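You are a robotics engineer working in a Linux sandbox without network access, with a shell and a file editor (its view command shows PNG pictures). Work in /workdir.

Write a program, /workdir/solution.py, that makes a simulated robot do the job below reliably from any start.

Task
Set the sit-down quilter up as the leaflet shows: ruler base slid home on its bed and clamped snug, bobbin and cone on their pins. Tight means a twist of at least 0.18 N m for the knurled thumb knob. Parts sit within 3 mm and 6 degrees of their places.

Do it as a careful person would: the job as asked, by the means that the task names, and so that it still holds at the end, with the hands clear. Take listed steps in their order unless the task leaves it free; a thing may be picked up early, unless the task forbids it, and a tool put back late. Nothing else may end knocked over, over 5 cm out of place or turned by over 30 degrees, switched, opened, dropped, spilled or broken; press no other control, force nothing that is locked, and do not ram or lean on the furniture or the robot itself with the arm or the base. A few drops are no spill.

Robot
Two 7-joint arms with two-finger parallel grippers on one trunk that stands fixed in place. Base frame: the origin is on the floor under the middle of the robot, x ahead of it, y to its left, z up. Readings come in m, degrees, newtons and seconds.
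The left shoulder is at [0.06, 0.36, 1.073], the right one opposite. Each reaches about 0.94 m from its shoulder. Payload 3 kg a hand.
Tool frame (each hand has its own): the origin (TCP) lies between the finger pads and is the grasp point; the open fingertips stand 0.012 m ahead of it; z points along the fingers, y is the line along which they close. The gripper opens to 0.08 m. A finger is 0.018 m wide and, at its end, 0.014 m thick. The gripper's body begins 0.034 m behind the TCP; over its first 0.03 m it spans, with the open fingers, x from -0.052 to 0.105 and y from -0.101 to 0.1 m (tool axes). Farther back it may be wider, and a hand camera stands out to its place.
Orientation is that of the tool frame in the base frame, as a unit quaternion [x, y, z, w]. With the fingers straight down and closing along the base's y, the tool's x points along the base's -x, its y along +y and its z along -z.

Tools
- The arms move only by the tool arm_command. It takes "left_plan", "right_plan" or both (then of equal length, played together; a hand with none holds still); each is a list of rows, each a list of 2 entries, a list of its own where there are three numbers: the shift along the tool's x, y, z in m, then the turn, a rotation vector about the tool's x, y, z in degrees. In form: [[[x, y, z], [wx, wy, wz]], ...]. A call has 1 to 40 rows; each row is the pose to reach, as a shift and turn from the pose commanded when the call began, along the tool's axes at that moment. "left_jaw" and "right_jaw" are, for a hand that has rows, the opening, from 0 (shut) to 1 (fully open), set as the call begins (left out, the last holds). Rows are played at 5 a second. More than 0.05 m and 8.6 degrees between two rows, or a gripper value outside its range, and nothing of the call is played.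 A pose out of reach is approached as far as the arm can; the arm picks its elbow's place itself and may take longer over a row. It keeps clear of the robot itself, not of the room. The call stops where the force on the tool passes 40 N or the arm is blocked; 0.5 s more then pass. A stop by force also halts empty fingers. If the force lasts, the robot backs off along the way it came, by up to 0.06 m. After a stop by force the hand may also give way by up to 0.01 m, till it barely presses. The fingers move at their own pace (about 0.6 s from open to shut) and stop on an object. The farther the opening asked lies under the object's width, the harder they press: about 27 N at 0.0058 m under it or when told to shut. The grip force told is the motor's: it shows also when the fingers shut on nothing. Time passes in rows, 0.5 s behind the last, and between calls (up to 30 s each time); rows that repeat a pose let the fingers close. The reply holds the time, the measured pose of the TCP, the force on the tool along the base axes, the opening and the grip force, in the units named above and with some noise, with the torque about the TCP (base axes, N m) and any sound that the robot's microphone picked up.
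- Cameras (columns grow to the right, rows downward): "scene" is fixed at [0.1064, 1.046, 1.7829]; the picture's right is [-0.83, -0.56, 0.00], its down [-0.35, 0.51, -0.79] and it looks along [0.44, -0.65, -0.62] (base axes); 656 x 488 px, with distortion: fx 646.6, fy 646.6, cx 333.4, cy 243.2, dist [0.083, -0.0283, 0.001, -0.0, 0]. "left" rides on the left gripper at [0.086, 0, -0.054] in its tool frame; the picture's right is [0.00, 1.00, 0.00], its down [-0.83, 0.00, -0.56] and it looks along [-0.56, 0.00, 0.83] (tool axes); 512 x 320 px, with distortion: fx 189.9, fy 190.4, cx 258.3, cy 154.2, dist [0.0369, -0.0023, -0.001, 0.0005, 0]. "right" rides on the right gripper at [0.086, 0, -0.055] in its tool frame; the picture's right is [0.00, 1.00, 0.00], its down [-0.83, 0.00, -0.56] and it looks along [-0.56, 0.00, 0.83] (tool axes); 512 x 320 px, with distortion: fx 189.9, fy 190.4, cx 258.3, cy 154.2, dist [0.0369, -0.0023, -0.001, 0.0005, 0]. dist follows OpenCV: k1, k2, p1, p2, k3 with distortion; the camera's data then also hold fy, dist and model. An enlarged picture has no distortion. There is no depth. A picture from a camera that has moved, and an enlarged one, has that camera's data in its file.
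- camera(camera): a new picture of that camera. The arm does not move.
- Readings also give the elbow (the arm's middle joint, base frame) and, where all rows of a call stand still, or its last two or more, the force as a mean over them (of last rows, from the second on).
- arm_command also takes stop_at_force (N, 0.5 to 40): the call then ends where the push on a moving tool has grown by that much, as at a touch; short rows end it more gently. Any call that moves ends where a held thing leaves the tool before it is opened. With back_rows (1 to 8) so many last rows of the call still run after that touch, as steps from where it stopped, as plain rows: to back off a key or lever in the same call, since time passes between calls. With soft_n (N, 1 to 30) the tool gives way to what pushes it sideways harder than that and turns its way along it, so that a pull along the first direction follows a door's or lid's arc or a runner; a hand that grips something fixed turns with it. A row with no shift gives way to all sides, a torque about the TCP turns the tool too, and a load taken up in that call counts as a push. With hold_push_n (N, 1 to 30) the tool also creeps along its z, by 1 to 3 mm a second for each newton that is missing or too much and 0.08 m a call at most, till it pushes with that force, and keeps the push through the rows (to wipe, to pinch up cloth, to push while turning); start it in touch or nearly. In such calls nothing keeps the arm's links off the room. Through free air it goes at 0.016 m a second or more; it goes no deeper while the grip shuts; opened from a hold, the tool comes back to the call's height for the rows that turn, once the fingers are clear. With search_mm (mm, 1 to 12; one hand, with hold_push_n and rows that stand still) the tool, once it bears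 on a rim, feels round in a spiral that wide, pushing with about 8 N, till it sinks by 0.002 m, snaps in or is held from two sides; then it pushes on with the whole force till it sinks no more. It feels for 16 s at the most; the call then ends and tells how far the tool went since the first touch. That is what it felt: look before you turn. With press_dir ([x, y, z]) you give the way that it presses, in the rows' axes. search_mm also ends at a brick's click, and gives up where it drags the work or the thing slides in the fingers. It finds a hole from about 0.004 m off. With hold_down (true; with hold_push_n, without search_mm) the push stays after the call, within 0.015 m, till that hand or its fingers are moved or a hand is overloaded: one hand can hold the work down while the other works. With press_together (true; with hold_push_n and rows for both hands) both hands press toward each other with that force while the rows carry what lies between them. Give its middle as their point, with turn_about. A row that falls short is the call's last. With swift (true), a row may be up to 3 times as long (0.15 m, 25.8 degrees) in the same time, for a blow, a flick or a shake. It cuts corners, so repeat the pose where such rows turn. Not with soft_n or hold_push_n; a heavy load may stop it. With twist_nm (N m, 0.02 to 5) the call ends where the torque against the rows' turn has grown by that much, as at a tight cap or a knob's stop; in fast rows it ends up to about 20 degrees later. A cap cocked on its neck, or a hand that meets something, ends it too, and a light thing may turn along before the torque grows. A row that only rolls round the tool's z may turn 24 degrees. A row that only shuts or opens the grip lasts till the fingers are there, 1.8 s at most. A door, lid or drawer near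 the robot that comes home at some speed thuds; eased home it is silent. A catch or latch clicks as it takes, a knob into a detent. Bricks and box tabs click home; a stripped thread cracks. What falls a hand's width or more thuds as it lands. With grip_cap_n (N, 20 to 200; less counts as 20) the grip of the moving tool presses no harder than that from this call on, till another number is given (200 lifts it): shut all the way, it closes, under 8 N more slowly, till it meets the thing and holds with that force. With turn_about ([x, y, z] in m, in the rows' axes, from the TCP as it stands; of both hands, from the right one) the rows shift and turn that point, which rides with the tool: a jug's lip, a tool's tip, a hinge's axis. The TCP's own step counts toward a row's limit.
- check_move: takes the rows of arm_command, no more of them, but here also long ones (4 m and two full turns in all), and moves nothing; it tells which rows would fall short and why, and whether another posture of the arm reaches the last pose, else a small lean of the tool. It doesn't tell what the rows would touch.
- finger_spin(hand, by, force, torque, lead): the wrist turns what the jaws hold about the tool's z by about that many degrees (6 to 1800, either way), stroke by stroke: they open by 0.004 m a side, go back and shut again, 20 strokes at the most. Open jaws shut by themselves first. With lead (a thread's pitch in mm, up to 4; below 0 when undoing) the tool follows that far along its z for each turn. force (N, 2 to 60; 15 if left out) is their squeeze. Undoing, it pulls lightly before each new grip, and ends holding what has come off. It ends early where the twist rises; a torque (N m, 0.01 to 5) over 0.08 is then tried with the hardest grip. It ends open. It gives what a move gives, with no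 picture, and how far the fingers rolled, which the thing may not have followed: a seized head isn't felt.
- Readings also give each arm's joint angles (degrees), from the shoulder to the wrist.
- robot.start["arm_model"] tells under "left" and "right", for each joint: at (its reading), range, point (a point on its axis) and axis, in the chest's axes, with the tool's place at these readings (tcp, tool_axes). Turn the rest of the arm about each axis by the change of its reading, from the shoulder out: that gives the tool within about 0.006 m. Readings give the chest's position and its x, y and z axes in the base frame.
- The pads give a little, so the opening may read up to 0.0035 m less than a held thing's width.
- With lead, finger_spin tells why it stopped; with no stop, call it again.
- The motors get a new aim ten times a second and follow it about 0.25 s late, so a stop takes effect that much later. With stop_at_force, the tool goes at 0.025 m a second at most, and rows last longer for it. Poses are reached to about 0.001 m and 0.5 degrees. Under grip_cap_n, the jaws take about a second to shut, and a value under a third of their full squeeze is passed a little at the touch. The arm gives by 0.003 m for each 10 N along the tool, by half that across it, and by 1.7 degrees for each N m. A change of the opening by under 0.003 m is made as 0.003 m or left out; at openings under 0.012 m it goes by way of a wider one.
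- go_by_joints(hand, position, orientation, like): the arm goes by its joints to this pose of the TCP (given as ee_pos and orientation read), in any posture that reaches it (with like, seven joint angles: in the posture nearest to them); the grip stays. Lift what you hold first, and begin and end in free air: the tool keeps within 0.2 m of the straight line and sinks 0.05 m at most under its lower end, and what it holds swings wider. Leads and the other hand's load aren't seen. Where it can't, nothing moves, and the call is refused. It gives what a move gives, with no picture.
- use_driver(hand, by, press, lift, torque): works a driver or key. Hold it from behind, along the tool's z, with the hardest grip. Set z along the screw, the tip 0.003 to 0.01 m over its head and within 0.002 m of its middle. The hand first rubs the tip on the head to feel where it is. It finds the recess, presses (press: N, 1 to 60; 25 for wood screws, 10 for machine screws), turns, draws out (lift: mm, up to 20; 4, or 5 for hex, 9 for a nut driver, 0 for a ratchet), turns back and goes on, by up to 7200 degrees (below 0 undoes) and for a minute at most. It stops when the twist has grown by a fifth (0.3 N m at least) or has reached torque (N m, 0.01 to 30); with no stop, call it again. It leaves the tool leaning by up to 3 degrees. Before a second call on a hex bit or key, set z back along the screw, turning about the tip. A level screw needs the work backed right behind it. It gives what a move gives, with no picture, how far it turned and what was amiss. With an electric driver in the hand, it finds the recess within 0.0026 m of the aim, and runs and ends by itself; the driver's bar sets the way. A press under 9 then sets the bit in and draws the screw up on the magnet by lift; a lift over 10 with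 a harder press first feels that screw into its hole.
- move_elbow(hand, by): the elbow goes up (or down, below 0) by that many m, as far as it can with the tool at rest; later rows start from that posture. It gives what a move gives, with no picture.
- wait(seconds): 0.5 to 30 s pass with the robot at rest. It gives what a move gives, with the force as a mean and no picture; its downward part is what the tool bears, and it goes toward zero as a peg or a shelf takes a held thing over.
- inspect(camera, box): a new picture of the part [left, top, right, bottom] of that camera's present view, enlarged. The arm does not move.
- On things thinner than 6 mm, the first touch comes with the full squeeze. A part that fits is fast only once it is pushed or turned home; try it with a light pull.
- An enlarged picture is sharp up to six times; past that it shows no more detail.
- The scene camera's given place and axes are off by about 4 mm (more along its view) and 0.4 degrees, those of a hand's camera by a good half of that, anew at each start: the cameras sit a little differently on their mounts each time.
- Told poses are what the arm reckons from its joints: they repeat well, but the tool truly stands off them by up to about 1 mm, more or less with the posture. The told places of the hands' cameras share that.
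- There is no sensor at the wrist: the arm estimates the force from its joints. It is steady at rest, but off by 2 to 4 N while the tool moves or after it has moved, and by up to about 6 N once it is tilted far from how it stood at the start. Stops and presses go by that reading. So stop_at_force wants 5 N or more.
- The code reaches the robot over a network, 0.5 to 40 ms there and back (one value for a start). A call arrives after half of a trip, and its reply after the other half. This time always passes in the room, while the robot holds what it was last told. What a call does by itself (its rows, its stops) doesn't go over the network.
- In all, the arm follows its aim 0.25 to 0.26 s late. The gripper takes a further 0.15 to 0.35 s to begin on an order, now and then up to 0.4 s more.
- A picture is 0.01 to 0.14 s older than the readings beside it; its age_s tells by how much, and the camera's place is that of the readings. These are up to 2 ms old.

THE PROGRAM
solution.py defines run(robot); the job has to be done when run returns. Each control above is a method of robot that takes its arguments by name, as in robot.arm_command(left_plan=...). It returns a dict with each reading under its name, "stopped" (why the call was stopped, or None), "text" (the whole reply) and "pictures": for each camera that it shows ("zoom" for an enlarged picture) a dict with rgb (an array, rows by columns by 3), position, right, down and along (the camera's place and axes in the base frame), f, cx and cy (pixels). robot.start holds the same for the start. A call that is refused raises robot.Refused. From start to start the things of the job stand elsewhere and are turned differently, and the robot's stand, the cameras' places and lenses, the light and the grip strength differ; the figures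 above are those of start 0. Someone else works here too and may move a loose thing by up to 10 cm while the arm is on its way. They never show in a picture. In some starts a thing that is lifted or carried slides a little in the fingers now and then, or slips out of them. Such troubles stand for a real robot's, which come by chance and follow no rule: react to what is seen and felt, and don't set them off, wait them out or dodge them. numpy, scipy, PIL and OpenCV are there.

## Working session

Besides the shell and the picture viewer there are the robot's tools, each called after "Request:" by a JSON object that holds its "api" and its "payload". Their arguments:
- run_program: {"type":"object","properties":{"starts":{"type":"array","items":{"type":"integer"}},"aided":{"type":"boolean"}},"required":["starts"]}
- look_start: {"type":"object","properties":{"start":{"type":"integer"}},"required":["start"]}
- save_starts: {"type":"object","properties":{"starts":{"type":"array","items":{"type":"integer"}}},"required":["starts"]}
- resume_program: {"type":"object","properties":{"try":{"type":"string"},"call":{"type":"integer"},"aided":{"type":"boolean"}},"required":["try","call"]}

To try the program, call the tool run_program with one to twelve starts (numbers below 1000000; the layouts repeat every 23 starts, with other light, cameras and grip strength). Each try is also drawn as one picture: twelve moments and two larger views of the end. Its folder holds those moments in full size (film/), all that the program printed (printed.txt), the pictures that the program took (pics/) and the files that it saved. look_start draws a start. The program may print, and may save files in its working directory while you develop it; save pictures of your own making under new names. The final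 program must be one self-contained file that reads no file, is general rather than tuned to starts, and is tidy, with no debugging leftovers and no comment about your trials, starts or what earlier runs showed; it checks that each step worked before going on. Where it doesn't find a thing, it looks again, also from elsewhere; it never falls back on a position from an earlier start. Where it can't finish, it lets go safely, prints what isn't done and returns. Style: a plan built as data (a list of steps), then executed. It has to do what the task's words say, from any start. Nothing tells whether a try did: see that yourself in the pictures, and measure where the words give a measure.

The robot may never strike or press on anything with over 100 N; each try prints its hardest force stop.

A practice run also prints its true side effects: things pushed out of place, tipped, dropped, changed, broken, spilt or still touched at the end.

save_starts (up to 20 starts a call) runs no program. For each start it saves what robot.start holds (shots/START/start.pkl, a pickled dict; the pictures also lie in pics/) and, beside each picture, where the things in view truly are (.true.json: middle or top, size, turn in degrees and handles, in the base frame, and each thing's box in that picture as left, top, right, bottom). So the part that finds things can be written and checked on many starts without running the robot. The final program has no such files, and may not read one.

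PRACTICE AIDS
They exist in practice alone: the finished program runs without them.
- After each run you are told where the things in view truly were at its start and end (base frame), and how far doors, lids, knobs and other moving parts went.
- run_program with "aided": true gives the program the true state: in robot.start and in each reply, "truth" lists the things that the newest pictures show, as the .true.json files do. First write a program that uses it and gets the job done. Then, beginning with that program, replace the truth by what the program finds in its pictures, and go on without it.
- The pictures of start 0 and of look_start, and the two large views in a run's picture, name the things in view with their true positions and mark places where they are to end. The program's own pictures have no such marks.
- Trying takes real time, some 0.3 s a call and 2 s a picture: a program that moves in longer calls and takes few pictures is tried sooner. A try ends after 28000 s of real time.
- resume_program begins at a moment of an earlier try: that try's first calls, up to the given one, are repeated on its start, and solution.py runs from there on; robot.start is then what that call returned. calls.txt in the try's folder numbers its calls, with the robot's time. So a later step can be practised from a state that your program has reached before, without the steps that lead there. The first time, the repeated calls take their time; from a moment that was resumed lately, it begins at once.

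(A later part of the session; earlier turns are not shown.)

```bash
cd /workdir/dev; cat d_model.py e_move.py
```

```text
# ---------------------------------------------------------------- what the things look like

TABLE = 0.74

# The machine: origin on the table under the middle of the bed's free end, x to the back, y off that end.
BED_TOP, BED_HALF = 0.14, 0.04
BOBBIN_SEAT, CONE_SEAT = vec(-0.1545, -0.269, 0.033), vec(-0.149, -0.354, 0.0215)
BOBBIN_PIN_LENGTH, CONE_PIN_LENGTH = 0.017, 0.06
BED = Block((-BED_HALF, -0.28, 0.089), (BED_HALF, 0, BED_TOP))
UPPER_WORKS = [Block((-0.046, -0.378, 0), (0.046, -0.272, 0.28)),
               Block((-0.033, -0.395, 0.235), (0.033, -0.09, 0.32)),
               Block((-0.036, -0.1, 0.21), (0.036, -0.025, 0.32)),
               Block((-0.05, -0.15, 0.26), (0, -0.115, 0.3)),
               Block((-0.009, -0.08, 0.155), (0.009, -0.05, 0.21))]
FOOT_PLATES = [(-0.06, -0.396, 0.06, -0.09), (-0.209, -0.396, -0.06, -0.232)]
PINS = [post(0.009, -0.015, BOBBIN_PIN_LENGTH, shift(*BOBBIN_SEAT)), post(0.007, 0, CONE_PIN_LENGTH, shift(*CONE_SEAT))]
MACHINE_BLOCKS = [BED, *UPPER_WORKS] + [Block((*p[:2], 0), (*p[2:], 0.018)) for p in FOOT_PLATES]
FOOT = Outline([prism(rounded(rectangle(*p), 0.004), 0, 0.017) for p in FOOT_PLATES], dark, [BED, *UPPER_WORKS])
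NEEDLE_PLATE = Outline([prism([(-0.0284, -0.0886), (0.0284, -0.0886), (0.0284, -0.0388), (0.0242, -0.0346),
                               (-0.0242, -0.0346), (-0.0284, -0.0388)], BED_TOP, BED_TOP + 0.0058)], dark, UPPER_WORKS)
CONE_PIN = [Outline([round_solid(0.0298, -0.004, 0) + CONE_SEAT, round_solid(0.006, 0, 0.055) + CONE_SEAT], None)]
BOBBIN_PIN = [Outline([round_solid(0.009, bottom, 0) + BOBBIN_SEAT], None,
                      [post(0.003, 0.0002, BOBBIN_PIN_LENGTH, shift(*BOBBIN_SEAT))]) for bottom in (-0.015, -0.0001)]

TABLE_FRONT, TABLE_END = -0.265, 0.45
TABLE_EDGE = Lines([[(TABLE_FRONT, -0.3, 0), (TABLE_FRONT, 0.42, 0), -X]], bright)
TABLE_TOP = Block((TABLE_FRONT, -1.5, -0.04), (0.4, TABLE_END, 0))
TABLE_FRAME = Block((TABLE_FRONT + 0.03, -1.5, -0.14), (0.4, TABLE_END, -0.04))
REGULATOR = [Block((-0.01, -1.3, 0), (0.4, -0.6, 0.07)), Block((-0.22, -1.3, 0), (0, -0.6, 0.014))]

# The leaflet: origin in the middle of its lower edge. Unless it is made out, all room that it may take is kept clear.
LEAFLET_FACE = turn(Y, 29) @ aimed((0, 0, 0), X, Y)
LEAFLET = Block((-0.212, 0, -0.003), (0.212, 0.302, 0.12), 0, LEAFLET_FACE)
LEAFLET_ROOM = Block((-0.29, 0, 0), (0.29, 0.34, 0.2), 0, shift(0.08, 0.16) @ LEAFLET_FACE)
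LEAFLET_MARKS = [Outline([apply(LEAFLET_FACE, prism(rectangle(*patch), 0, 0.0001)) for patch in patches], tint)
                 for tint, patches in ((None, [(-0.211, 0, 0.211, 0.299)]), (dark, [
                     (-0.188, 0.28, 0.199, 0.293), (-0.188, 0.009, -0.153, 0.045), (-0.153, 0.199, -0.134, 0.227),
                     (0.013, 0.052, 0.035, 0.072), (-0.12, 0.047, -0.103, 0.064), (0.158, 0.23, 0.178, 0.25)]))]

# The ruler base: origin on the plate's underside at the end of its slot, with the machine's axes when it is on.
PLATE, SLOT_HALF = 0.006, 0.029
FRONT, BACK, OPEN_END, SHUT_END = -0.075, 0.105, -0.14, 0.09
STUD, GUIDE = vec(-0.0808, -0.0552, -0.068), vec(-0.065, -0.0372, -0.068)
BRACKET = [Block((0.04, -0.086, 0), (0.058, 0.002, -0.004)), Block((0.04, -0.086, 0), (0.045, 0.002, -0.062)),
           Block((0.04, -0.075, 0), (0.045, -0.022, -0.082)), Block((0.028, -0.112, -0.052), (0.046, -0.08, -0.062))]
RODS = Block(STUD + (0, -0.007, -0.007), (0.04, GUIDE[1] + 0.004, STUD[2] + 0.007))
PLATE_RIM = rounded([(FRONT, OPEN_END), (-0.0345, OPEN_END), (-SLOT_HALF, -0.1275), (-SLOT_HALF, 0), (SLOT_HALF, 0),
                     (SLOT_HALF, -0.1275), (0.0345, OPEN_END), (BACK, OPEN_END), (BACK, SHUT_END), (FRONT, SHUT_END)],
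                    [0.016, 0, 0, 0, 0, 0, 0, 0.016, 0.016, 0.016])
PLATE_UNDERSIDE = Outline([prism(PLATE_RIM, 0, 0.0003)], cream, [RODS, *BRACKET])
PLATE_TOP = Outline([prism(PLATE_RIM, 0, PLATE)], cream, keep=lambda points: points[:, 2] > PLATE - 1e-4)
PLATE_BLOCKS = [Block((FRONT, OPEN_END, 0), (BACK, SHUT_END, PLATE))]


def rod(tip, radius, start, end, end_radius=None):
    """A round solid along x, from start to end behind a rod's tip."""
    return round_solid(radius, start, end, end_radius)[..., [2, 0, 1]] + tip


ROD_ENDS = [Outline([rod(STUD, 0.0029, 0, 0.0015, 0.0034), rod(STUD, 0.004, 0.003, 0.04), rod(STUD, 0.0061, 0.04, 0.05),
                     rod(GUIDE, 0.0017, 0, 0.002, 0.003), rod(GUIDE, 0.003, 0.002, 0.04)], None, PLATE_BLOCKS,
                    lambda points: points[:, 0] < -0.034),
            Outline([rod(STUD, 0.0029, 0, 0.0001), rod(GUIDE, 0.0017, 0, 0.0001)], None, PLATE_BLOCKS)]


def discs(spots, z, tint, hiders=()):
    return Outline([round_solid(r, z - 0.0001, z + 0.0001, at=(x, y)) for x, y, r in spots], tint, hiders)


class Part:
    """A loose thing.

    Its features are outlines to look for and its blocks the room it takes. Each of its stances lists
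    the poses in which it rests on one side. Its twins are poses with the same outline, which only its
    marks tell apart.
    """

    def __init__(self, name, features, blocks, stances, middle, radius, marks=(), twins=(), turned=True, sure=0.55):
        self.name, self.features, self.blocks, self.stances = name, features, blocks, stances
        self.middle, self.radius, self.marks, self.twins = vec(*middle), radius, list(marks), list(twins)
        self.turned, self.sure = turned, sure
        self.corners = np.vstack([apply(block.pose, list(itertools.product(
            *(np.linspace(-half, half, int(half / 0.02) + 2) for half in block.half)))) for block in blocks])

    def centre(self, pose):
        return apply(pose, self.middle)


def all_round(rest, last=360, step=10):
    return [turn(Z, yaw) @ rest for yaw in range(0, last, step)]


UPRIGHT = [np.eye(4)]


BASE = Part("ruler base", [PLATE_UNDERSIDE], PLATE_BLOCKS + BRACKET + [RODS],
            [all_round(shift(-0.015, -0.025, PLATE) @ turn(X, 180), step=8)], (0.015, -0.025, 0), 0.14, turned=False)

# The jaw: origin in the middle of the face marked OUT, y toward its top.
JAW_THICK, JAW_HOLES = 0.01, [(0.002, -0.025, 0.0045), (-0.016, -0.025, 0.0036)]
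JAW_FLIP = shift(z=-JAW_THICK) @ turn(Y, 180)
JAW_STANDING = shift(0, -0.005, 0.038) @ turn(X, 90)
JAW_CORE = Block((-0.026, -0.038, -0.0095), (0.026, 0.038, -0.0005))
JAW = Part("clamp jaw", [Outline([prism(rectangle(-0.026, -0.038, 0.026, 0.038), -JAW_THICK, 0)], blue)],
           [Block((-0.026, -0.038, -JAW_THICK), (0.026, 0.038, 0))],
           [all_round(rest, 180) for rest in (shift(z=JAW_THICK), JAW_STANDING, shift(0, -0.005, 0.026) @ aimed((0, 0, 0), -Y, Z))],
           (0, 0, -0.005), 0.04, [discs(JAW_HOLES, z, unblue, [JAW_CORE]) for z in (0, -JAW_THICK)],
           [turn(Z, 180), JAW_FLIP, JAW_FLIP @ turn(Z, 180)], turned=False)

# The turned parts: origin in the middle of the face that they stand on.
WASHER_THICK, KNOB_HEAD, KNOB_LENGTH, BOBBIN_HEIGHT = 0.0049, 0.0202, 0.048, 0.011
KNOB_LYING, CONE_LYING = shift(-0.02, 0, 0.0137) @ turn(Y, 90), shift(-0.048, 0, 0.0245) @ turn(Y, 93.5)
WASHER = Part("washer", [Outline([round_solid(0.0109, 0, WASHER_THICK)], yellow)], [post(0.0109, 0, WASHER_THICK)],
              [UPRIGHT], (0, 0, 0.0025), 0.011)
KNOB = Part("knob", [Outline([round_solid(0.0137, 0, KNOB_HEAD), round_solid(0.0075, KNOB_HEAD, KNOB_LENGTH)], None),
                     discs([(0, 0, 0.00415)], KNOB_LENGTH, dark, [post(0.006, 0, KNOB_LENGTH - 0.0005)])],
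            [post(0.014, 0, KNOB_HEAD), post(0.008, 0, KNOB_LENGTH)], [UPRIGHT, all_round(KNOB_LYING)],
            (0, 0, 0.02), 0.022, sure=0.45)
BOBBIN = Part("bobbin", [Outline([round_solid(0.0125, 0, 0.0009), round_solid(0.0045, 0.0009, 0.0101),
                                  round_solid(0.0125, 0.0101, BOBBIN_HEIGHT)], brassy)],
              [post(0.0125, 0, BOBBIN_HEIGHT)], [UPRIGHT, all_round(shift(-0.0055, 0, 0.0125) @ turn(Y, 90), 180)],
              (0, 0, 0.0055), 0.013, twins=[shift(z=BOBBIN_HEIGHT) @ turn(X, 180)])
CONE = Part("cone", [Outline([round_solid(0.0235, 0.0088, 0.0868, 0.019)], purple)],
            [post(0.0245, 0, 0.05), post(0.0215, 0, 0.087), post(0.011, 0, 0.1)], [UPRIGHT, all_round(CONE_LYING)],
            (0, 0, 0.048), 0.035)

# The board that the clamp's parts are laid out on, the jaw and the washer on risers.
BOARD_TOP, RISER_TOP = 0.008, 0.016
BOARD = Part("parts board", [Outline([prism(rectangle(-0.09, -0.04, 0.09, 0.04), 0, BOARD_TOP)], brassy)],
             [Block((-0.09, -0.04, 0), (0.09, 0.04, BOARD_TOP))], [all_round(np.eye(4), 180)], (0, 0, 0.004), 0.08,
             turned=False, sure=0.28)
JAW_PLACE, WASHER_PLACE, KNOB_PLACE = shift(-0.0505), shift(0.0165), shift(0.0685)
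RISERS = [Block((-0.02, -0.03, 0), (0.02, 0.03, RISER_TOP), 0, JAW_PLACE), post(0.009, 0, RISER_TOP, WASHER_PLACE),
          post(0.003, 0, 0.0215, WASHER_PLACE)]
LOOSE = [BASE, JAW, WASHER, KNOB, BOBBIN, CONE]


# ---------------------------------------------------------------- moving

NOMINAL_MOUNT = aimed((0.0856, 0, -0.0547), vec(-0.5624, 0, 0.8269), Y)
PADS = Lines([line for s in (-1, 1) for line in (
    [(0.0087, s * 0.04932, -0.0041), (0.0087, s * 0.04932, 0.0059), (0, s, 0)],
    [(0.006, s * 0.04782, -0.0059), (-0.008, s * 0.04782, -0.0059), (0, s, 0)],
    [(0.0077, s * 0.041, 0.0103), (0.0077, s * 0.0475, 0.0103), (0, 0, 1)],
    [(-0.0089, s * 0.042, -0.0052), (-0.0089, s * 0.0475, -0.0052), (0, 0, -1)])], dark)
CAMERA = Block((0.02, -0.022, -0.1), (0.112, 0.022, -0.04))
WIDE_OPEN = 0.08


class Trouble(Exception):
    """A step did not work out."""


class Room:
    """The blocks that the arms must keep clear of, by the name of their thing."""

    def __init__(self):
        self.things = {"stand": [Block((-0.3, -0.6, 0), (0.21, 0.6, TABLE))]
                       + [post(0.09, TABLE, 0.9, shift(0.05, y)) for y in (-0.36, 0.36)],
                       "table": [Block((0.45, -2, TABLE - 0.04), (1.3, 2, TABLE))]}
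        self.table_front, self.detours = None, []

    def blocks(self, skip=(), above=0.0):
        return [block for name, blocks in self.things.items() if name not in skip
                for block in blocks if block.top > above]

    def clearance(self, centres, radii, skip=(), above=0.0):
        """The least distance of balls (..., k, 3) from the things."""
        least = np.full(centres.shape[:-2], 1.0)
        low, high = (end(centres.reshape(-1, 3), 0) for end in (np.min, np.max))
        for block in self.blocks(skip, above):
            if block.distance((low + high) / 2) - norm(high - low) / 2 < 0.1:
                least = np.minimum(least, (block.distance(centres) - radii).min(-1))
        return least

    def hand_room(self, poses, opening, skip=(), floor=0.0, near=()):
        """A hand's clearance; its fingers may come close to a floor of the given height and to the things named near."""
        balls = hand_balls(opening)
        body, fingers = balls[balls[:, 2] < -0.03], balls[balls[:, 2] >= -0.03]
        least = np.minimum(self.clearance(placed(poses, body), body[:, 3], skip),
                           self.clearance(placed(poses, fingers), fingers[:, 3], skip + near, floor + 0.001))
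        corners = np.array([(x, y, 0.012) for x in (-0.009, 0.009) for y in (-opening / 2 - 0.014, opening / 2 + 0.014)])
        return np.where(placed(poses, corners)[..., 2].min(-1) > floor, least, -1)

    def ways(self, a, b, opening, load, skip):
        """A few clear ways for a hand with a load, as (cost, poses). Low and short ones come first."""
        def room(poses):
            return min(self.hand_room(poses, opening, skip).min(), self.clearance(placed(poses, load), 0, skip).min())

        needed, count = min(0.015, 0.85 * room([a, b]) - 0.001), 0
        tracks = [np.array([a[:3, 3], *detour, b[:3, 3]]) * (1, 1, 0)
                  for detour in [[]] + self.detours + [detour[::-1] for detour in self.detours]]
        lengths = [norm(np.diff(track, axis=0), axis=1).sum() for track in tracks]
        queue = [(0.7 * length + 0.1 * (turning != (0, 1)) + 0.3 * long_way, 0.0, index, turning, long_way)
                 for index, length in enumerate(lengths) if length < lengths[0] + 0.45
                 for turning in ((0, 1), (0, 0), (1, 1)) for long_way in (False, True)]
        heapq.heapify(queue)
        shapes = {}
        while queue and count < 5:
            cost, rise, index, *style = heapq.heappop(queue)
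            if not rise:
                shapes[index, tuple(style)] = swept(a, b, tracks[index], *style)
            across = [moved(pose, (min(a[2, 3], b[2, 3]) + rise) * Z) for pose in shapes[index, tuple(style)]]
            more = 0.015 + 0.2 * rise
            if room(across[::3]) >= needed:
                way = [a, *between(a, across[0], 0.06, 90)[:-1], *across, *between(across[-1], b, 0.06, 90)]
                if room(along(way)) >= needed:
                    yield cost, way
                    count, more = count + 1, more + 0.05
            if rise + more < 0.35:
                heapq.heappush(queue, (cost + 4 * more, rise + more, index, *style))

    def supports(self, spot, skip):
        """The heights of the low, flat tops at or near a spot."""
        return sorted({round(block.top, 4) for block in self.blocks(skip, TABLE - 0.001)
                       if block.top < TABLE + 0.02 and block.distance(vec(*spot[:2], block.top)) < 0.015})


def along(path):
    """The poses of a path, and two more between each pair of them."""
    return [path[0]] + [moved(a @ turn(rotation_to(a, b), k), k * (b[:3, 3] - a[:3, 3]))
                        for a, b in zip(path, path[1:]) for k in (1 / 3, 2 / 3, 1)]


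def placed(poses, balls):
    """The centres (..., k, 3) of balls that ride on each of the poses."""
    poses = np.asarray(poses)
    return np.einsum("...ij,kj->...ki", poses[..., :3, :3], balls[:, :3]) + poses[..., None, :3, 3]


class Hand:
    """One arm with its gripper and camera."""

    def __init__(self, robot, side, room, readings):
        self.robot, self.side, self.room, self.readings = robot, side, room, readings
        self.kin = Kinematics(robot.start, side)
        self.lens = robot.start["pictures"][side]
        self.mount = NOMINAL_MOUNT
        self.bias = (camera_pose(self.lens) @ inv(NOMINAL_MOUNT))[:3, 3] - self.pose[:3, 3]
        self.aim = self.pose
        self.part, self.seat, self.width, self.trail = None, None, None, []
        self.other = None
        self.random = np.random.default_rng(0)

    # Readings

    def read(self, name):
        return np.array(self.readings[f"{self.side}_{name}"], float)

    @property
    def pose(self):
        return frame(Rotation.from_quat(self.read("orientation")).as_matrix(), self.read("ee_pos"))

    @property
    def joints(self):
        return self.read("joint angles")

    @property
    def gap(self):
        return float(self.read("finger_gap"))

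    @property
    def load(self):
        """The pose of the part that the hand holds."""
        return self.pose @ self.seat
< truncated lines 268-278 >
...ate(reply)
        return reply

    # Looking

    def look(self, point, radius):
        """An enlarged view of the surroundings of a point."""
        local = apply(inv(self.pose @ self.mount), point)
        middle = self.lens["f"] * local[:2] / max(local[2], 0.02) + (self.lens["cx"], self.lens["cy"])
        size = vec(*self.lens["rgb"].shape[1::-1])
        half = np.clip(self.lens["f"] * radius / max(local[2], 0.02) / size[1], 1 / 12, 0.499) * size
        middle = np.clip(middle, half, size - 1 - half)
        return self.picture(np.r_[middle - half, middle + half])

    def picture(self, box):
        picture = self.call("inspect", camera=self.side, box=[int(round(edge)) for edge in box])["pictures"]["zoom"]
        tool = moved(camera_pose(picture) @ inv(NOMINAL_MOUNT), -self.bias)
        view = View(picture, tool @ self.mount, [block.at(tool) for block in self.finger_blocks()])
        view.tool = tool
        return view

    def panorama(self):
        """The camera's whole view, and the two halves of what lies ahead of the fingers."""
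        wide, high = self.lens["rgb"].shape[1::-1]
        return [self.picture(vec(*box) * (wide, high, wide, high))
                for box in ((0, 0, 0.998, 0.997), (0.06, 0.06, 0.56, 0.56), (0.45, 0.06, 0.95, 0.56))]

    def finger_blocks(self):
        y = self.gap / 2
        return [Block((-0.05, -0.102, -0.1), (0.021, 0.102, -0.033))] + [
            Block((-wide, s * (y + inner), back), (wide, s * (y + outer), front))
            for s in (-1, 1) for wide, inner, outer, back, front in
            ((0.0098, -0.001, 0.0155, -0.008, 0.0115), (0.0112, 0.005, 0.027, -0.035, -0.006))]

    def calibrate(self):
        """Finds how the camera sits on its mount, from the open fingers' pads."""
        views = [self.look(apply(self.pose, (0, s * 0.046, 0.001)), 0.018) for s in (-1, 1)]
        tool = views[0].tool
        _, seen = scan([PADS], views, [tool], grid(*[(-0.0078, 0.0078, 0.0006)] * 3), 0.0005)
        about_camera = Lines([[*apply(inv(NOMINAL_MOUNT), line[:2]), line[2] @ NOMINAL_MOUNT[:3, :3]]
                              for line in PADS.lines], dark)
        for view in views:
            view.hiders = []
        seen, share = fit([about_camera], seen @ NOMINAL_MOUNT, views, level(0.002, 0.002, 0.1, 0.1), 0.0008)
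        if share > 0.6:
            self.mount = NOMINAL_MOUNT @ inv(seen) @ tool @ NOMINAL_MOUNT
        return share > 0.6

    # Straight moves

    def send(self, poses, opening=None, **options):
        """Plays poses as rows; tells why the call was stopped, if it was."""
        options[f"{self.side}_plan"] = [[apply(inv(self.aim), pose[:3, 3]).tolist(), rotation_to(self.aim, pose).tolist()]
                                        for pose in poses]
        if opening is not None:
            options[f"{self.side}_jaw"] = float(np.clip(opening / WIDE_OPEN, 0, 1))
        stopped = self.call("arm_command", **options)["stopped"]
        distance, degrees = apart(self.pose, poses[-1])
        followed = not stopped and distance < 0.004 and degrees < 2 and not {"hold_push_n", "soft_n"} & set(options)
        self.aim = poses[-1] if followed else self.pose
        return stopped

    def slide(self, *goals, step=0.03, degrees=7.0, rest=2, opening=None, **options):
        """Goes straight through the goals; tells why it stopped short, if it did."""
        poses = [pose for a, b in zip((self.aim,) + goals, goals) for pose in between(a, b, step, degrees)]
        poses += poses[-1:] * rest
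        for first in range(0, len(poses), 40):
            stopped = self.send(poses[first:first + 40], opening if first == 0 else None, **options)
            if stopped:
                return stopped
        return None

    def go(self, *goals, **options):
        """Goes straight through free air to the last goal."""
        stopped = self.slide(*goals, **options)
        if stopped or apart(self.pose, goals[-1])[0] > 0.006:
            raise Trouble(f"the {self.side} hand did not get through ({stopped or 'out of reach'})")

    def settle(self, goal):
        """Takes out what is left between the tool and the goal."""
        for _ in range(3):
            miss = goal[:3, 3] - self.pose[:3, 3]
            if norm(miss) < 0.0006:
                break
            self.send([moved(self.aim, 0.6 * miss)] * 3)
        self.aim = goal

    def fingers(self, opening):
        self.send([self.aim] * 6, opening)

    # Planning

    def body(self, joints):
        """Balls of the arm and a few round the hand, as centres and radii."""
        tool = self.kin.tool(joints)
        rough = np.array([(0, -0.06, -0.06, 0.06), (0, 0.06, -0.06, 0.06), (0.07, 0, -0.06, 0.04), (0, 0, -0.13, 0.06)])
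        return np.concatenate([self.kin.balls(joints), placed(tool, rough)], 1), np.r_[ARM_BALLS[:, 4], rough[:, 3]]

    def arm_room(self, joints, with_other=True):
        """The clearance of the links from the room, of the hand from its shoulder, and between the arms."""
        centres, radii = self.body(joints)
        least = self.room.clearance(centres[:, 3:len(ARM_BALLS)], radii[3:len(ARM_BALLS)])
        own = norm(centres[:, 9:, None] - np.concatenate(
            [centres[:, :2], np.tile(self.kin.shoulder[:3, 3], (len(centres), 1, 1))], 1)[:, None], axis=-1)
        least = np.minimum(least, (own - radii[9:, None] - 0.09).min((1, 2)))
        if with_other:
            others, other_radii = self.other.body(self.other.joints)
            gaps = norm(centres[:, :, None] - others[0], axis=-1) - radii[:, None] - other_radii
            least = np.minimum(least, gaps.min((1, 2)) - 0.03)
        return least

    def rate(self, starts, path, with_other=False):
        """How well (1 is ample, 0 is not at all) the path can be followed from each starting posture."""
        poses = [path[0]] + [pose for a, b in zip(path, path[1:]) for pose in between(a, b, 0.03, 8)]
        passed = self.kin.follow(starts, poses)
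        flat = passed.reshape(-1, 7)
        good = np.minimum(self.kin.margin(flat) / 15, self.arm_room(flat, with_other) / 0.03)
        good = good.reshape(passed.shape[:2]).min(1)
        jump = np.abs(np.diff(passed, axis=1, prepend=passed[:, :1])).max((1, 2))
        missed = norm(self.kin.tool(passed[:, -1])[:, :3, 3] - path[-1][:3, 3], axis=1) > 0.002
        return np.where(missed, -1, np.minimum(np.minimum(good, 2 - jump / 15), 1))

    def posture_for(self, path, with_other=False):
        """The best starting posture for a path, as (rating, joints)."""
        starts = self.kin.solutions(path[0], 4.0)
        if len(starts):
            starts = starts[self.arm_room(starts, with_other) > 0]
        if not len(starts):
            return -1.0, None
        rating = self.rate(starts, path, with_other)
        best = np.argmax(rating - norm(starts - self.joints, axis=1) / 1200)
        return rating[best], starts[best]

    def best_pose(self, options):
        """Of some (pose, cost), the one that leaves most room to hand and arm, or None."""
        rooms = self.room.hand_room([pose for pose, _ in options], WIDE_OPEN)
        costs = [cost + apart(self.pose, pose)[1] / 1500 for pose, cost in options]
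        bounds = np.minimum(rooms / 0.04, 1) - costs - (rooms < 0.012)
        best = 0.2, None
        for index in np.argsort(-bounds)[:24]:
            if bounds[index] > best[0] + 0.05:
                value = min(bounds[index], self.posture_for([options[index][0]], True)[0] - costs[index])
                best = max(best, (value, options[index][0]), key=lambda choice: choice[0])
        return best[1]

    def free(self, a, b, needed):
        """Whether the straight way in joint space keeps the needed clearance."""
        joints = np.linspace(a, b, int(np.abs(b - a).max() / 3) + 2)
        return all(self.transit_room(joints[first::stride]).min() >= needed
                   for first, stride in ((len(joints) // 2, len(joints)), (0, 5), (0, 1)))

    def transit_room(self, joints):
        tool = self.kin.tool(joints)
        least = np.minimum(self.arm_room(joints), self.room.hand_room(tool, self.gap))
        if self.part:
            load = placed(tool @ self.seat, self.part.corners)
            least = np.minimum(least, self.room.clearance(load, 0))
            x, _, z = load.mean(-2).T
            least = np.min([least, x - self.room.table_front + 0.04, TABLE + 0.5 - z], 0)
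        return least

    def raised(self, joints, needed):
        """Postures (with how far they lead) that draw the tool up and toward the robot, clear of everything."""
        pose, found = self.kin.tool(joints)[0], [(0.0, joints)]
        for back, up in itertools.product((0, 0.06, 0.14), (0.03, 0.08, 0.15, 0.25, 0.35)):
            lifted = self.kin.follow(joints, between(pose, moved(pose, (-back, 0, up)), 0.05, 8))[0, -1]
            if self.kin.margin(lifted)[0] > 3 and self.free(joints, lifted, needed):
                found.append((back + up, lifted))
        return found

    def route(self, goal):
        """Postures that lead clear of everything to the goal posture: directly, or up, across and down."""
        start = self.joints
        needed = min(0.035, 0.85 * self.transit_room(np.array([start, goal])).min() - 0.002)
        if self.free(start, goal, needed):
            return [start, goal]
        pairs = itertools.product(self.raised(start, needed), self.raised(goal, needed))
        for (_, a), (_, b) in sorted(pairs, key=lambda pair: pair[0][0] ** 2 + pair[1][0] ** 2)[:120]:
            if self.free(a, b, needed):
                return [start, a, b, goal]
        return self.roundabout(start, goal, needed)

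    def roundabout(self, start, goal, needed):
        """A clear way between two postures, from two random trees grown toward each other."""
        trees = [[[start]], [[goal]]]
        for turn_number in range(1500):
            spread = 25 + turn_number / 4
            target = np.clip(start + self.random.random() * (goal - start) + spread * self.random.normal(size=7),
                             self.kin.low + 8, self.kin.high - 8)
            grown, facing = trees[turn_number % 2], trees[1 - turn_number % 2]
            branch = min(grown, key=lambda way: norm(way[-1] - target))
            target = branch[-1] + (target - branch[-1]) * min(1, 45 / norm(target - branch[-1]))
            if not self.free(branch[-1], target, needed):
                continue
            grown.append(branch + [target])
            meeting = min(facing, key=lambda way: norm(way[-1] - target))
            if self.free(target, meeting[-1], needed):
                way = (grown[-1] + meeting[::-1])[::1 if turn_number % 2 == 0 else -1]
                short = [way.pop(0)]
                while way:
                    last = next((i for i in range(len(way) - 1, 0, -1) if self.free(short[-1], way[i], needed)), 0)
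                    short.append(way[last])
                    way = way[last + 1:]
                return short
        raise Trouble(f"the {self.side} arm finds no clear way")

    def hop(self, joints):
        pose = self.kin.tool(joints)[0]
        self.trail += [self.joints, joints]
        stopped = self.call("go_by_joints", hand=self.side, position=pose[:3, 3].tolist(),
                            orientation=Rotation.from_matrix(pose[:3, :3]).as_quat().tolist(),
                            like=joints.tolist())["stopped"]
        self.aim = pose if not stopped and apart(self.pose, pose)[0] < 0.004 else self.pose
        if stopped:
            raise Trouble(f"the {self.side} arm was stopped on its way ({stopped})")

    def swing(self, goal):
        """Goes by the joints to a posture, in hops that are short enough to keep to the checked way."""
        way = self.route(goal)
        for a, b in zip(way, way[1:]):
            for joints in np.linspace(a, b, int(np.ceil(np.abs(b - a).max() / 40)) + 1)[1:]:
                self.hop(joints)

    def postures_along(self, way, then, before=None):
        """Postures that keep the tool on a way and can then follow a path, or None.

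        They begin at the present posture or, to plan ahead, at any from which the path before can be followed.
        """
        def toll(good, weight):
            return weight * (1 - good) ** 2 + 1000 * (good < 0.12)

        ways, costs = self.joints[None, None], np.zeros(1)
        if before:
            starts = self.kin.solutions(before[0], 4.0)
            ways = np.stack([starts, self.kin.follow(starts, along(before))[:, -1]], 1)
            costs = toll(self.rate(starts, before), 40)
        for pose in way:
            joints = self.kin.solutions(pose, 2.5)
            if not len(joints) or costs.min() > 1000:
                return None
            good = np.minimum(np.minimum(self.kin.margin(joints) / 15, self.arm_room(joints, not before) / 0.03), 1)
            steps = norm(joints[:, None] - ways[:, -1], axis=-1)
            totals = costs + (steps / 30) ** 3 + 1000 * (steps > 75)
            ways = np.concatenate([ways[totals.argmin(1)], joints[:, None]], 1)
            costs = totals.min(1) + toll(good, 10)
        costs += toll(self.rate(ways[:, -1], then), 40)
        return ways[costs.argmin()] if costs.min() < 1000 else None

    def hop_along(self, postures):
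        for joints in postures:
            if np.abs(joints - self.joints).max() > 1:
                self.hop(joints)

    def carry(self, path):
        """Brings what the hand holds to the start of a path, low over the table if the arm can."""
        for _, way in self.room.ways(self.aim, path[0], self.gap, apply(self.seat, self.part.corners), ()):
            postures = self.postures_along(way[1:], path)
            if postures is not None:
                self.hop_along(postures)
                return self.go(path[0])
        return self.travel(path)

    def just_ahead(self, path, rating, least=0.0):
        """Whether a short, straight move leads to the path, in a posture that follows it well enough."""
        distance, degrees = apart(self.pose, path[0])
        if distance > 0.2 or degrees > 30:
            return False
        passed = self.kin.follow(self.joints, between(self.pose, path[0], 0.02, 6))[0]
        room = self.transit_room(np.vstack([self.joints, passed]))
        return (room.min() >= min(0.03, 0.85 * min(room[0], max(room[-1], least)) - 0.002)
                and self.rate(self.joints, [self.pose] + path, True)[0] >= rating)

    def travel(self, path, opening=None, posture=None):
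        """Brings the tool to the start of a path, in the given posture or in one that can follow all of it."""
        if posture is None:
            rating, posture = self.posture_for(path, True)
            if rating <= 0:
                raise Trouble(f"the {self.side} arm cannot reach")
            if self.just_ahead(path, min(0.7, rating - 0.1)):
                posture = None
        if posture is not None:
            self.swing(posture)
        self.go(path[0], opening=opening)
```

```bash
cd /workdir/dev; sed -n 125,150p e_move.py; echo ......; cat f_find.py g_bench.py
```

```text
        return float(self.read("finger_gap"))

    @property
    def load(self):
        """The pose of the part that the hand holds."""
        return self.pose @ self.seat

    @property
    def holding(self):
        return self.part is not None and self.gap > self.width - 0.004

    def call(self, control, **arguments):
        try:
            reply = getattr(self.robot, control)(**arguments)
        except self.robot.Refused as refusal:
            raise Trouble(f"{control} was refused: {refusal}") from refusal
        self.readings.update(reply)
        return reply

    # Looking

    def look(self, point, radius):
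        """An enlarged view of the surroundings of a point."""
        local = apply(inv(self.pose @ self.mount), point)
        middle = self.lens["f"] * local[:2] / max(local[2], 0.02) + (self.lens["cx"], self.lens["cy"])
        size = vec(*self.lens["rgb"].shape[1::-1])
......


# ---------------------------------------------------------------- finding things

def likely_spots(part, views, spots, hiders, count):
    """Where, on a grid (rows, columns, 3) of spots, the pictures show a patch of the part's tint and size."""
    tint, cell = part.features[0].tint, norm(spots[0, 0] - spots[0, 1])
    best = np.zeros(spots.shape[:2])
    for view in views:
        seen = view.shows(spots, hiders)
        if seen.any():
            strength = view.sample(tint or busy, 0.7, view.project(spots))
            patch, around = (ndimage.gaussian_filter(strength * seen, k * part.radius / cell)
                             / (ndimage.gaussian_filter(1.0 * seen, k * part.radius / cell) + 1e-6) for k in (0.4, 1.2))
            best = np.maximum(best, seen * (patch - np.maximum(around, np.median(strength[seen]))))
    peaks = np.argwhere((best == ndimage.maximum_filter(best, int(1.5 * part.radius / cell))) & (best > 0.004))
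    return [spots[tuple(peak)] for peak in sorted(peaks, key=lambda peak: -best[tuple(peak)])[:count]]


def sharpest(views, point, hiders, count=3):
    """The views that show a point best, one for each place of a camera."""
    chosen = []
    for view in sorted(views, key=lambda view: norm(view.eye - point) / view.f):
        if view.shows(point, hiders, 12) and all(norm(view.eye - other.eye) > 0.01 for other in chosen):
            chosen.append(view)
    return chosen[:count]


def evidence(features, pose, views, width, hiders=()):
    """How well (up to 1) the tints inside and outside of the outlines agree with the pose."""
    return scan(features, views, [pose], np.zeros((1, 3)), width, hiders)[0]


def match(part, stance, views, spot, heights, hiders):
    """The part's best pose of a stance, on a support near the spot, as (certainty, pose)."""
    views = sharpest(views, spot, hiders)
    spread, step = 0.5 * part.radius + 0.006, 0.0015 + 0.045 * part.radius
    offsets = grid((-spread, spread, step), (-spread, spread, step), (0, 0, 1))
    freedom = level(0.01, 0.0003, 6 if len(stance) > 1 else 0)
    features = part.features if stance is UPRIGHT else part.features[:1]
    found = [(0.0, None)]
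    for height in heights if views else ():
        eye, z = views[0].eye, height + part.centre(stance[0])[2]
        x, y, _ = eye + (spot - eye) * (z - eye[2]) / (spot[2] - eye[2])
        score, pose = scan(features, views, [shift(x, y, height) @ rest for rest in stance], offsets, 0.75 * step, hiders)
        if score > 0.2:
            pose, share = fit(features, pose, views[:1], freedom, 1.2 * step, hiders)
            pose = max([pose] + [pose @ twin for twin in part.twins],
                       key=lambda pose: evidence(part.marks, pose, views[:1], 0.002, hiders))
            tints = min(evidence([feature], pose, views[:1], 0.6 * step, hiders) for feature in features)
            whole = len(features[0].edges(pose, views[0], 2)[0])
            in_sight = len(visible_edges(features[0], pose, views[0], 2, hiders)[0]) / max(whole, 1)
            found.append((share * tints * min(in_sight / 0.6, 1), pose))
    return max(found, key=lambda candidate: candidate[0])


# ---------------------------------------------------------------- the bench: what lies where

DOWN = aimed((0, 0, 0), -Z, -X)
# Where a camera stands and what it looks at to search the table (the machine's frame).
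VANTAGES = [((-0.27, 0.02, 0.36), (-0.13, 0.02, 0)), ((-0.27, -0.42, 0.36), (-0.1, -0.42, 0)),
            ((0.04, 0.16, 0.34), (0.07, -0.04, 0)), ((0.04, -0.54, 0.34), (0.07, -0.36, 0)),
            ((-0.2, 0.26, 0.38), (-0.05, 0.26, 0)), ((-0.27, -0.16, 0.2), (-0.05, -0.14, 0)),
            ((0.11, -0.2, 0.47), (0.11, -0.18, 0))]

# Ways round the machine's ends, before its bed and past its pins.
DETOURS = [[(0.08, -0.52, 0), (-0.15, -0.52, 0)], [(0.04, 0.19, 0), (-0.18, 0.17, 0)], [(-0.19, -0.1, 0)],
           [(-0.105, -0.25, 0), (-0.105, -0.41, 0)], [(-0.19, -0.22, 0), (-0.19, -0.41, 0)]]


class Bench:
    """The two hands, the machine and the loose things as they were last seen."""

    def __init__(self, robot):
        self.room, readings = Room(), dict(robot.start)
        self.hands = self.left, self.right = [Hand(robot, side, self.room, readings) for side in ("left", "right")]
        self.left.other, self.right.other = self.right, self.left
        self.machine, self.table_front = None, None
        self.poses, self.views = {}, []

    def note(self, part, pose):
        self.poses[part] = pose
        self.room.things[part.name] = [block.at(pose) for block in part.blocks]

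    def forget(self, part):
        self.room.things.pop(part.name, None)

    def locate(self, part):
        if part.name not in self.room.things:
            self.find(part)

    def hiders(self, *skip):
        return self.room.blocks(("table", "stand", "risers", "parts board") + skip)

    def on_machine(self, pose):
        return inv(self.machine) @ pose

    def nearest_hands(self, point):
        return sorted(self.hands, key=lambda hand: norm(hand.kin.shoulder[:3, 3] - point))

    def stand_by(self, hand):
        rest = moved(DOWN, (0.45, 0.52 * hand.kin.outward, 1.14))
        if apart(hand.pose, rest)[0] > 0.05:
            hand.travel([rest], WIDE_OPEN)

    def face(self, hand, point, eyes):
        """Brings a hand's camera to the first of the places from where it can well look at the point."""
        options = []
        for rank, eye in enumerate(eyes):
            for roll in (0, 35, -35, 70, -70, 110, -110, 180):
                tool = aimed(eye, point - eye, np.cross(X + Z, point - eye)) @ turn(Z, roll) @ inv(NOMINAL_MOUNT)
                options.append((tool, 0.05 * rank + abs(roll) / 900))
        tool = hand.best_pose(options)
        if tool is not None:
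            hand.travel([tool], WIDE_OPEN)
        return tool is not None

    def find_machine(self):
        """Looks down on the table from both sides and finds the machine and the table's edge."""
        for x, middle in ((0.62, 0.03), (0.68, 0.2), (0.68, -0.15)):
            for hand in self.nearest_hands(vec(0, middle * 10, 1)):
                hand.travel([moved(DOWN, (x, middle + 0.25 * hand.kin.outward, 1.14))], WIDE_OPEN)
                if hand.mount is NOMINAL_MOUNT:
                    hand.calibrate()
            self.views = self.left.panorama() + self.right.panorama()
            rests = [on_plane(x + 0.18, middle + 0.12, TABLE, yaw) for yaw in range(-12, 13, 3)]
            _, pose = scan([FOOT, NEEDLE_PLATE], self.views[::3], rests,
                           grid((-0.15, 0.15, 0.008), (-0.28, 0.25, 0.008), (0, 0, 1)), 0.006)
            pose, share = fit([FOOT, NEEDLE_PLATE, *CONE_PIN], pose, self.views, level(0.02, 0, 4), 0.008)
            if share > 0.45:
                self.place_machine(pose)
                edge, _ = fit([TABLE_EDGE], pose, self.views, vec(0.02, 0, 0, 0, 0, 0), 0.012)
                self.table_front = TABLE_FRONT + self.on_machine(edge)[0, 3]
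                self.room.table_front = edge[0, 3] + TABLE_FRONT
                return self.find_leaflet()
        raise Trouble("the machine is not in sight")

    def place_machine(self, pose):
        self.machine = pose
        self.room.things["machine"] = [block.at(pose) for block in MACHINE_BLOCKS]
        self.room.things["pins"] = [block.at(pose) for block in PINS]
        self.room.things["table"] = [block.at(pose) for block in (TABLE_TOP, TABLE_FRAME)]
        self.room.things["regulator"] = [block.at(pose) for block in REGULATOR]
        self.room.detours = [list(apply(pose, points)) for points in DETOURS]

    def find_leaflet(self):
        views, hiders = self.views[:1], self.hiders("leaflet")
        rests = [self.machine @ on_plane(0.15, 0.15, 0, yaw) for yaw in range(-26, 27, 2)]
        _, pose = scan(LEAFLET_MARKS, views, rests, grid((-0.09, 0.06, 0.006), (-0.1, 0.12, 0.006), (0, 0, 1)), 0.005, hiders)
        pose, share = fit(LEAFLET_MARKS, pose, views, level(0.01, 0, 3), 0.008, hiders)
        print("  leaflet", round(share, 2), self.on_machine(pose)[:2, 3], round(yaw_of(pose)))  # dev
        self.room.things["leaflet"] = [LEAFLET.at(pose) if share > 0.45 else LEAFLET_ROOM.at(self.machine)]
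        return pose  # dev

    def match(self, part, views, spot):
        """The part's pose if the views show it near the spot. Only a part that was seen before may have toppled."""
        heights = [TABLE] if part in (BASE, BOARD) else self.room.supports(spot, (part.name, *(p.name for p in LOOSE)))
        hiders, best = self.hiders(part.name), (part.sure, None)
        for stance in part.stances[:None if part in self.poses else 1]:
            certainty, pose = match(part, stance, views, spot, heights, hiders)
            print("    match", part.name, np.round(spot, 3), round(certainty, 2))  # dev
            if certainty > best[0] and all(block.distance(part.centre(pose)) > 0 for block in hiders):
                best = certainty, pose
        return best[1]

    def search(self, part, views, hand=None):
        """Notes the part where the views show it; a hand's camera, if given, enlarges each likely spot."""
        xs, ys = np.meshgrid(np.arange(-0.26, 0.17, 0.004), np.arange(-0.6, 0.44, 0.004))
        spots = apply(self.machine, np.stack([xs, ys, 0 * xs + 0.006 + part.centre(part.stances[0][0])[2]], -1))
        likely = likely_spots(part, views, spots, self.hiders(part.name), 5)
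        if part is BASE:
            likely = list(spots[-35:60:-35, 12:-20:32].reshape(-1, 3))
        if part is KNOB and BOARD in self.poses and KNOB not in self.poses:
            likely = [apply(self.poses[BOARD] @ KNOB_PLACE, 0.028 * Z)] + likely
        for spot in ([part.centre(self.poses[part])] if part in self.poses else []) + likely:
            pose = self.match(part, [hand.look(spot, 3 * part.radius)] if hand and part is not BASE else views, spot)
            if pose is not None:
                self.note(part, pose)
                return True
        return False

    def find(self, part):
        """Looks for a part from one vantage after another, those near its last place first."""
        self.forget(part)
        vantages = [apply(self.machine, pair) for pair in VANTAGES]
        if part in self.poses:
            vantages.sort(key=lambda pair: norm(pair[1] - self.poses[part][:3, 3]))
        for eye, point in vantages:
            eyes = [eye + offset for offset in (0 * X, 0.05 * Z, -0.05 * X, 0.1 * Z - 0.08 * X)]
            for hand in self.nearest_hands(eye):
                self.stand_by(hand.other)
                if self.face(hand, point, eyes):
                    if self.search(part, [hand.look(point, 1), hand.look(point, 0.15)], hand):
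                        return
                    break
        raise Trouble(f"the {part.name} is not to be seen")

    def take_stock(self):
        """Finds the machine and every loose thing."""
        self.find_machine()
        self.search(JAW, self.views)
        if self.search(BOARD, self.views):
            self.find_risers()
        for part in [part for part in (JAW, BASE, CONE, WASHER, KNOB, BOBBIN) if not self.search(part, self.views)]:
            self.find(part)

    def find_risers(self):
        """Turns the board's pose so that its risers are at the end where the jaw's blue is."""
        def blueness(board):
            spot = apply(board @ JAW_PLACE, (RISER_TOP + JAW_THICK) * Z)
            return max(view.sample(blue, 2, view.project(spot)[None, None])[0, 0]
                       for view in sharpest(self.views, spot, ()) or self.views)

        self.note(BOARD, max(self.poses[BOARD], self.poses[BOARD] @ turn(Z, 180), key=blueness))
        self.room.things["risers"] = [block.at(self.poses[BOARD]) for block in RISERS]
```

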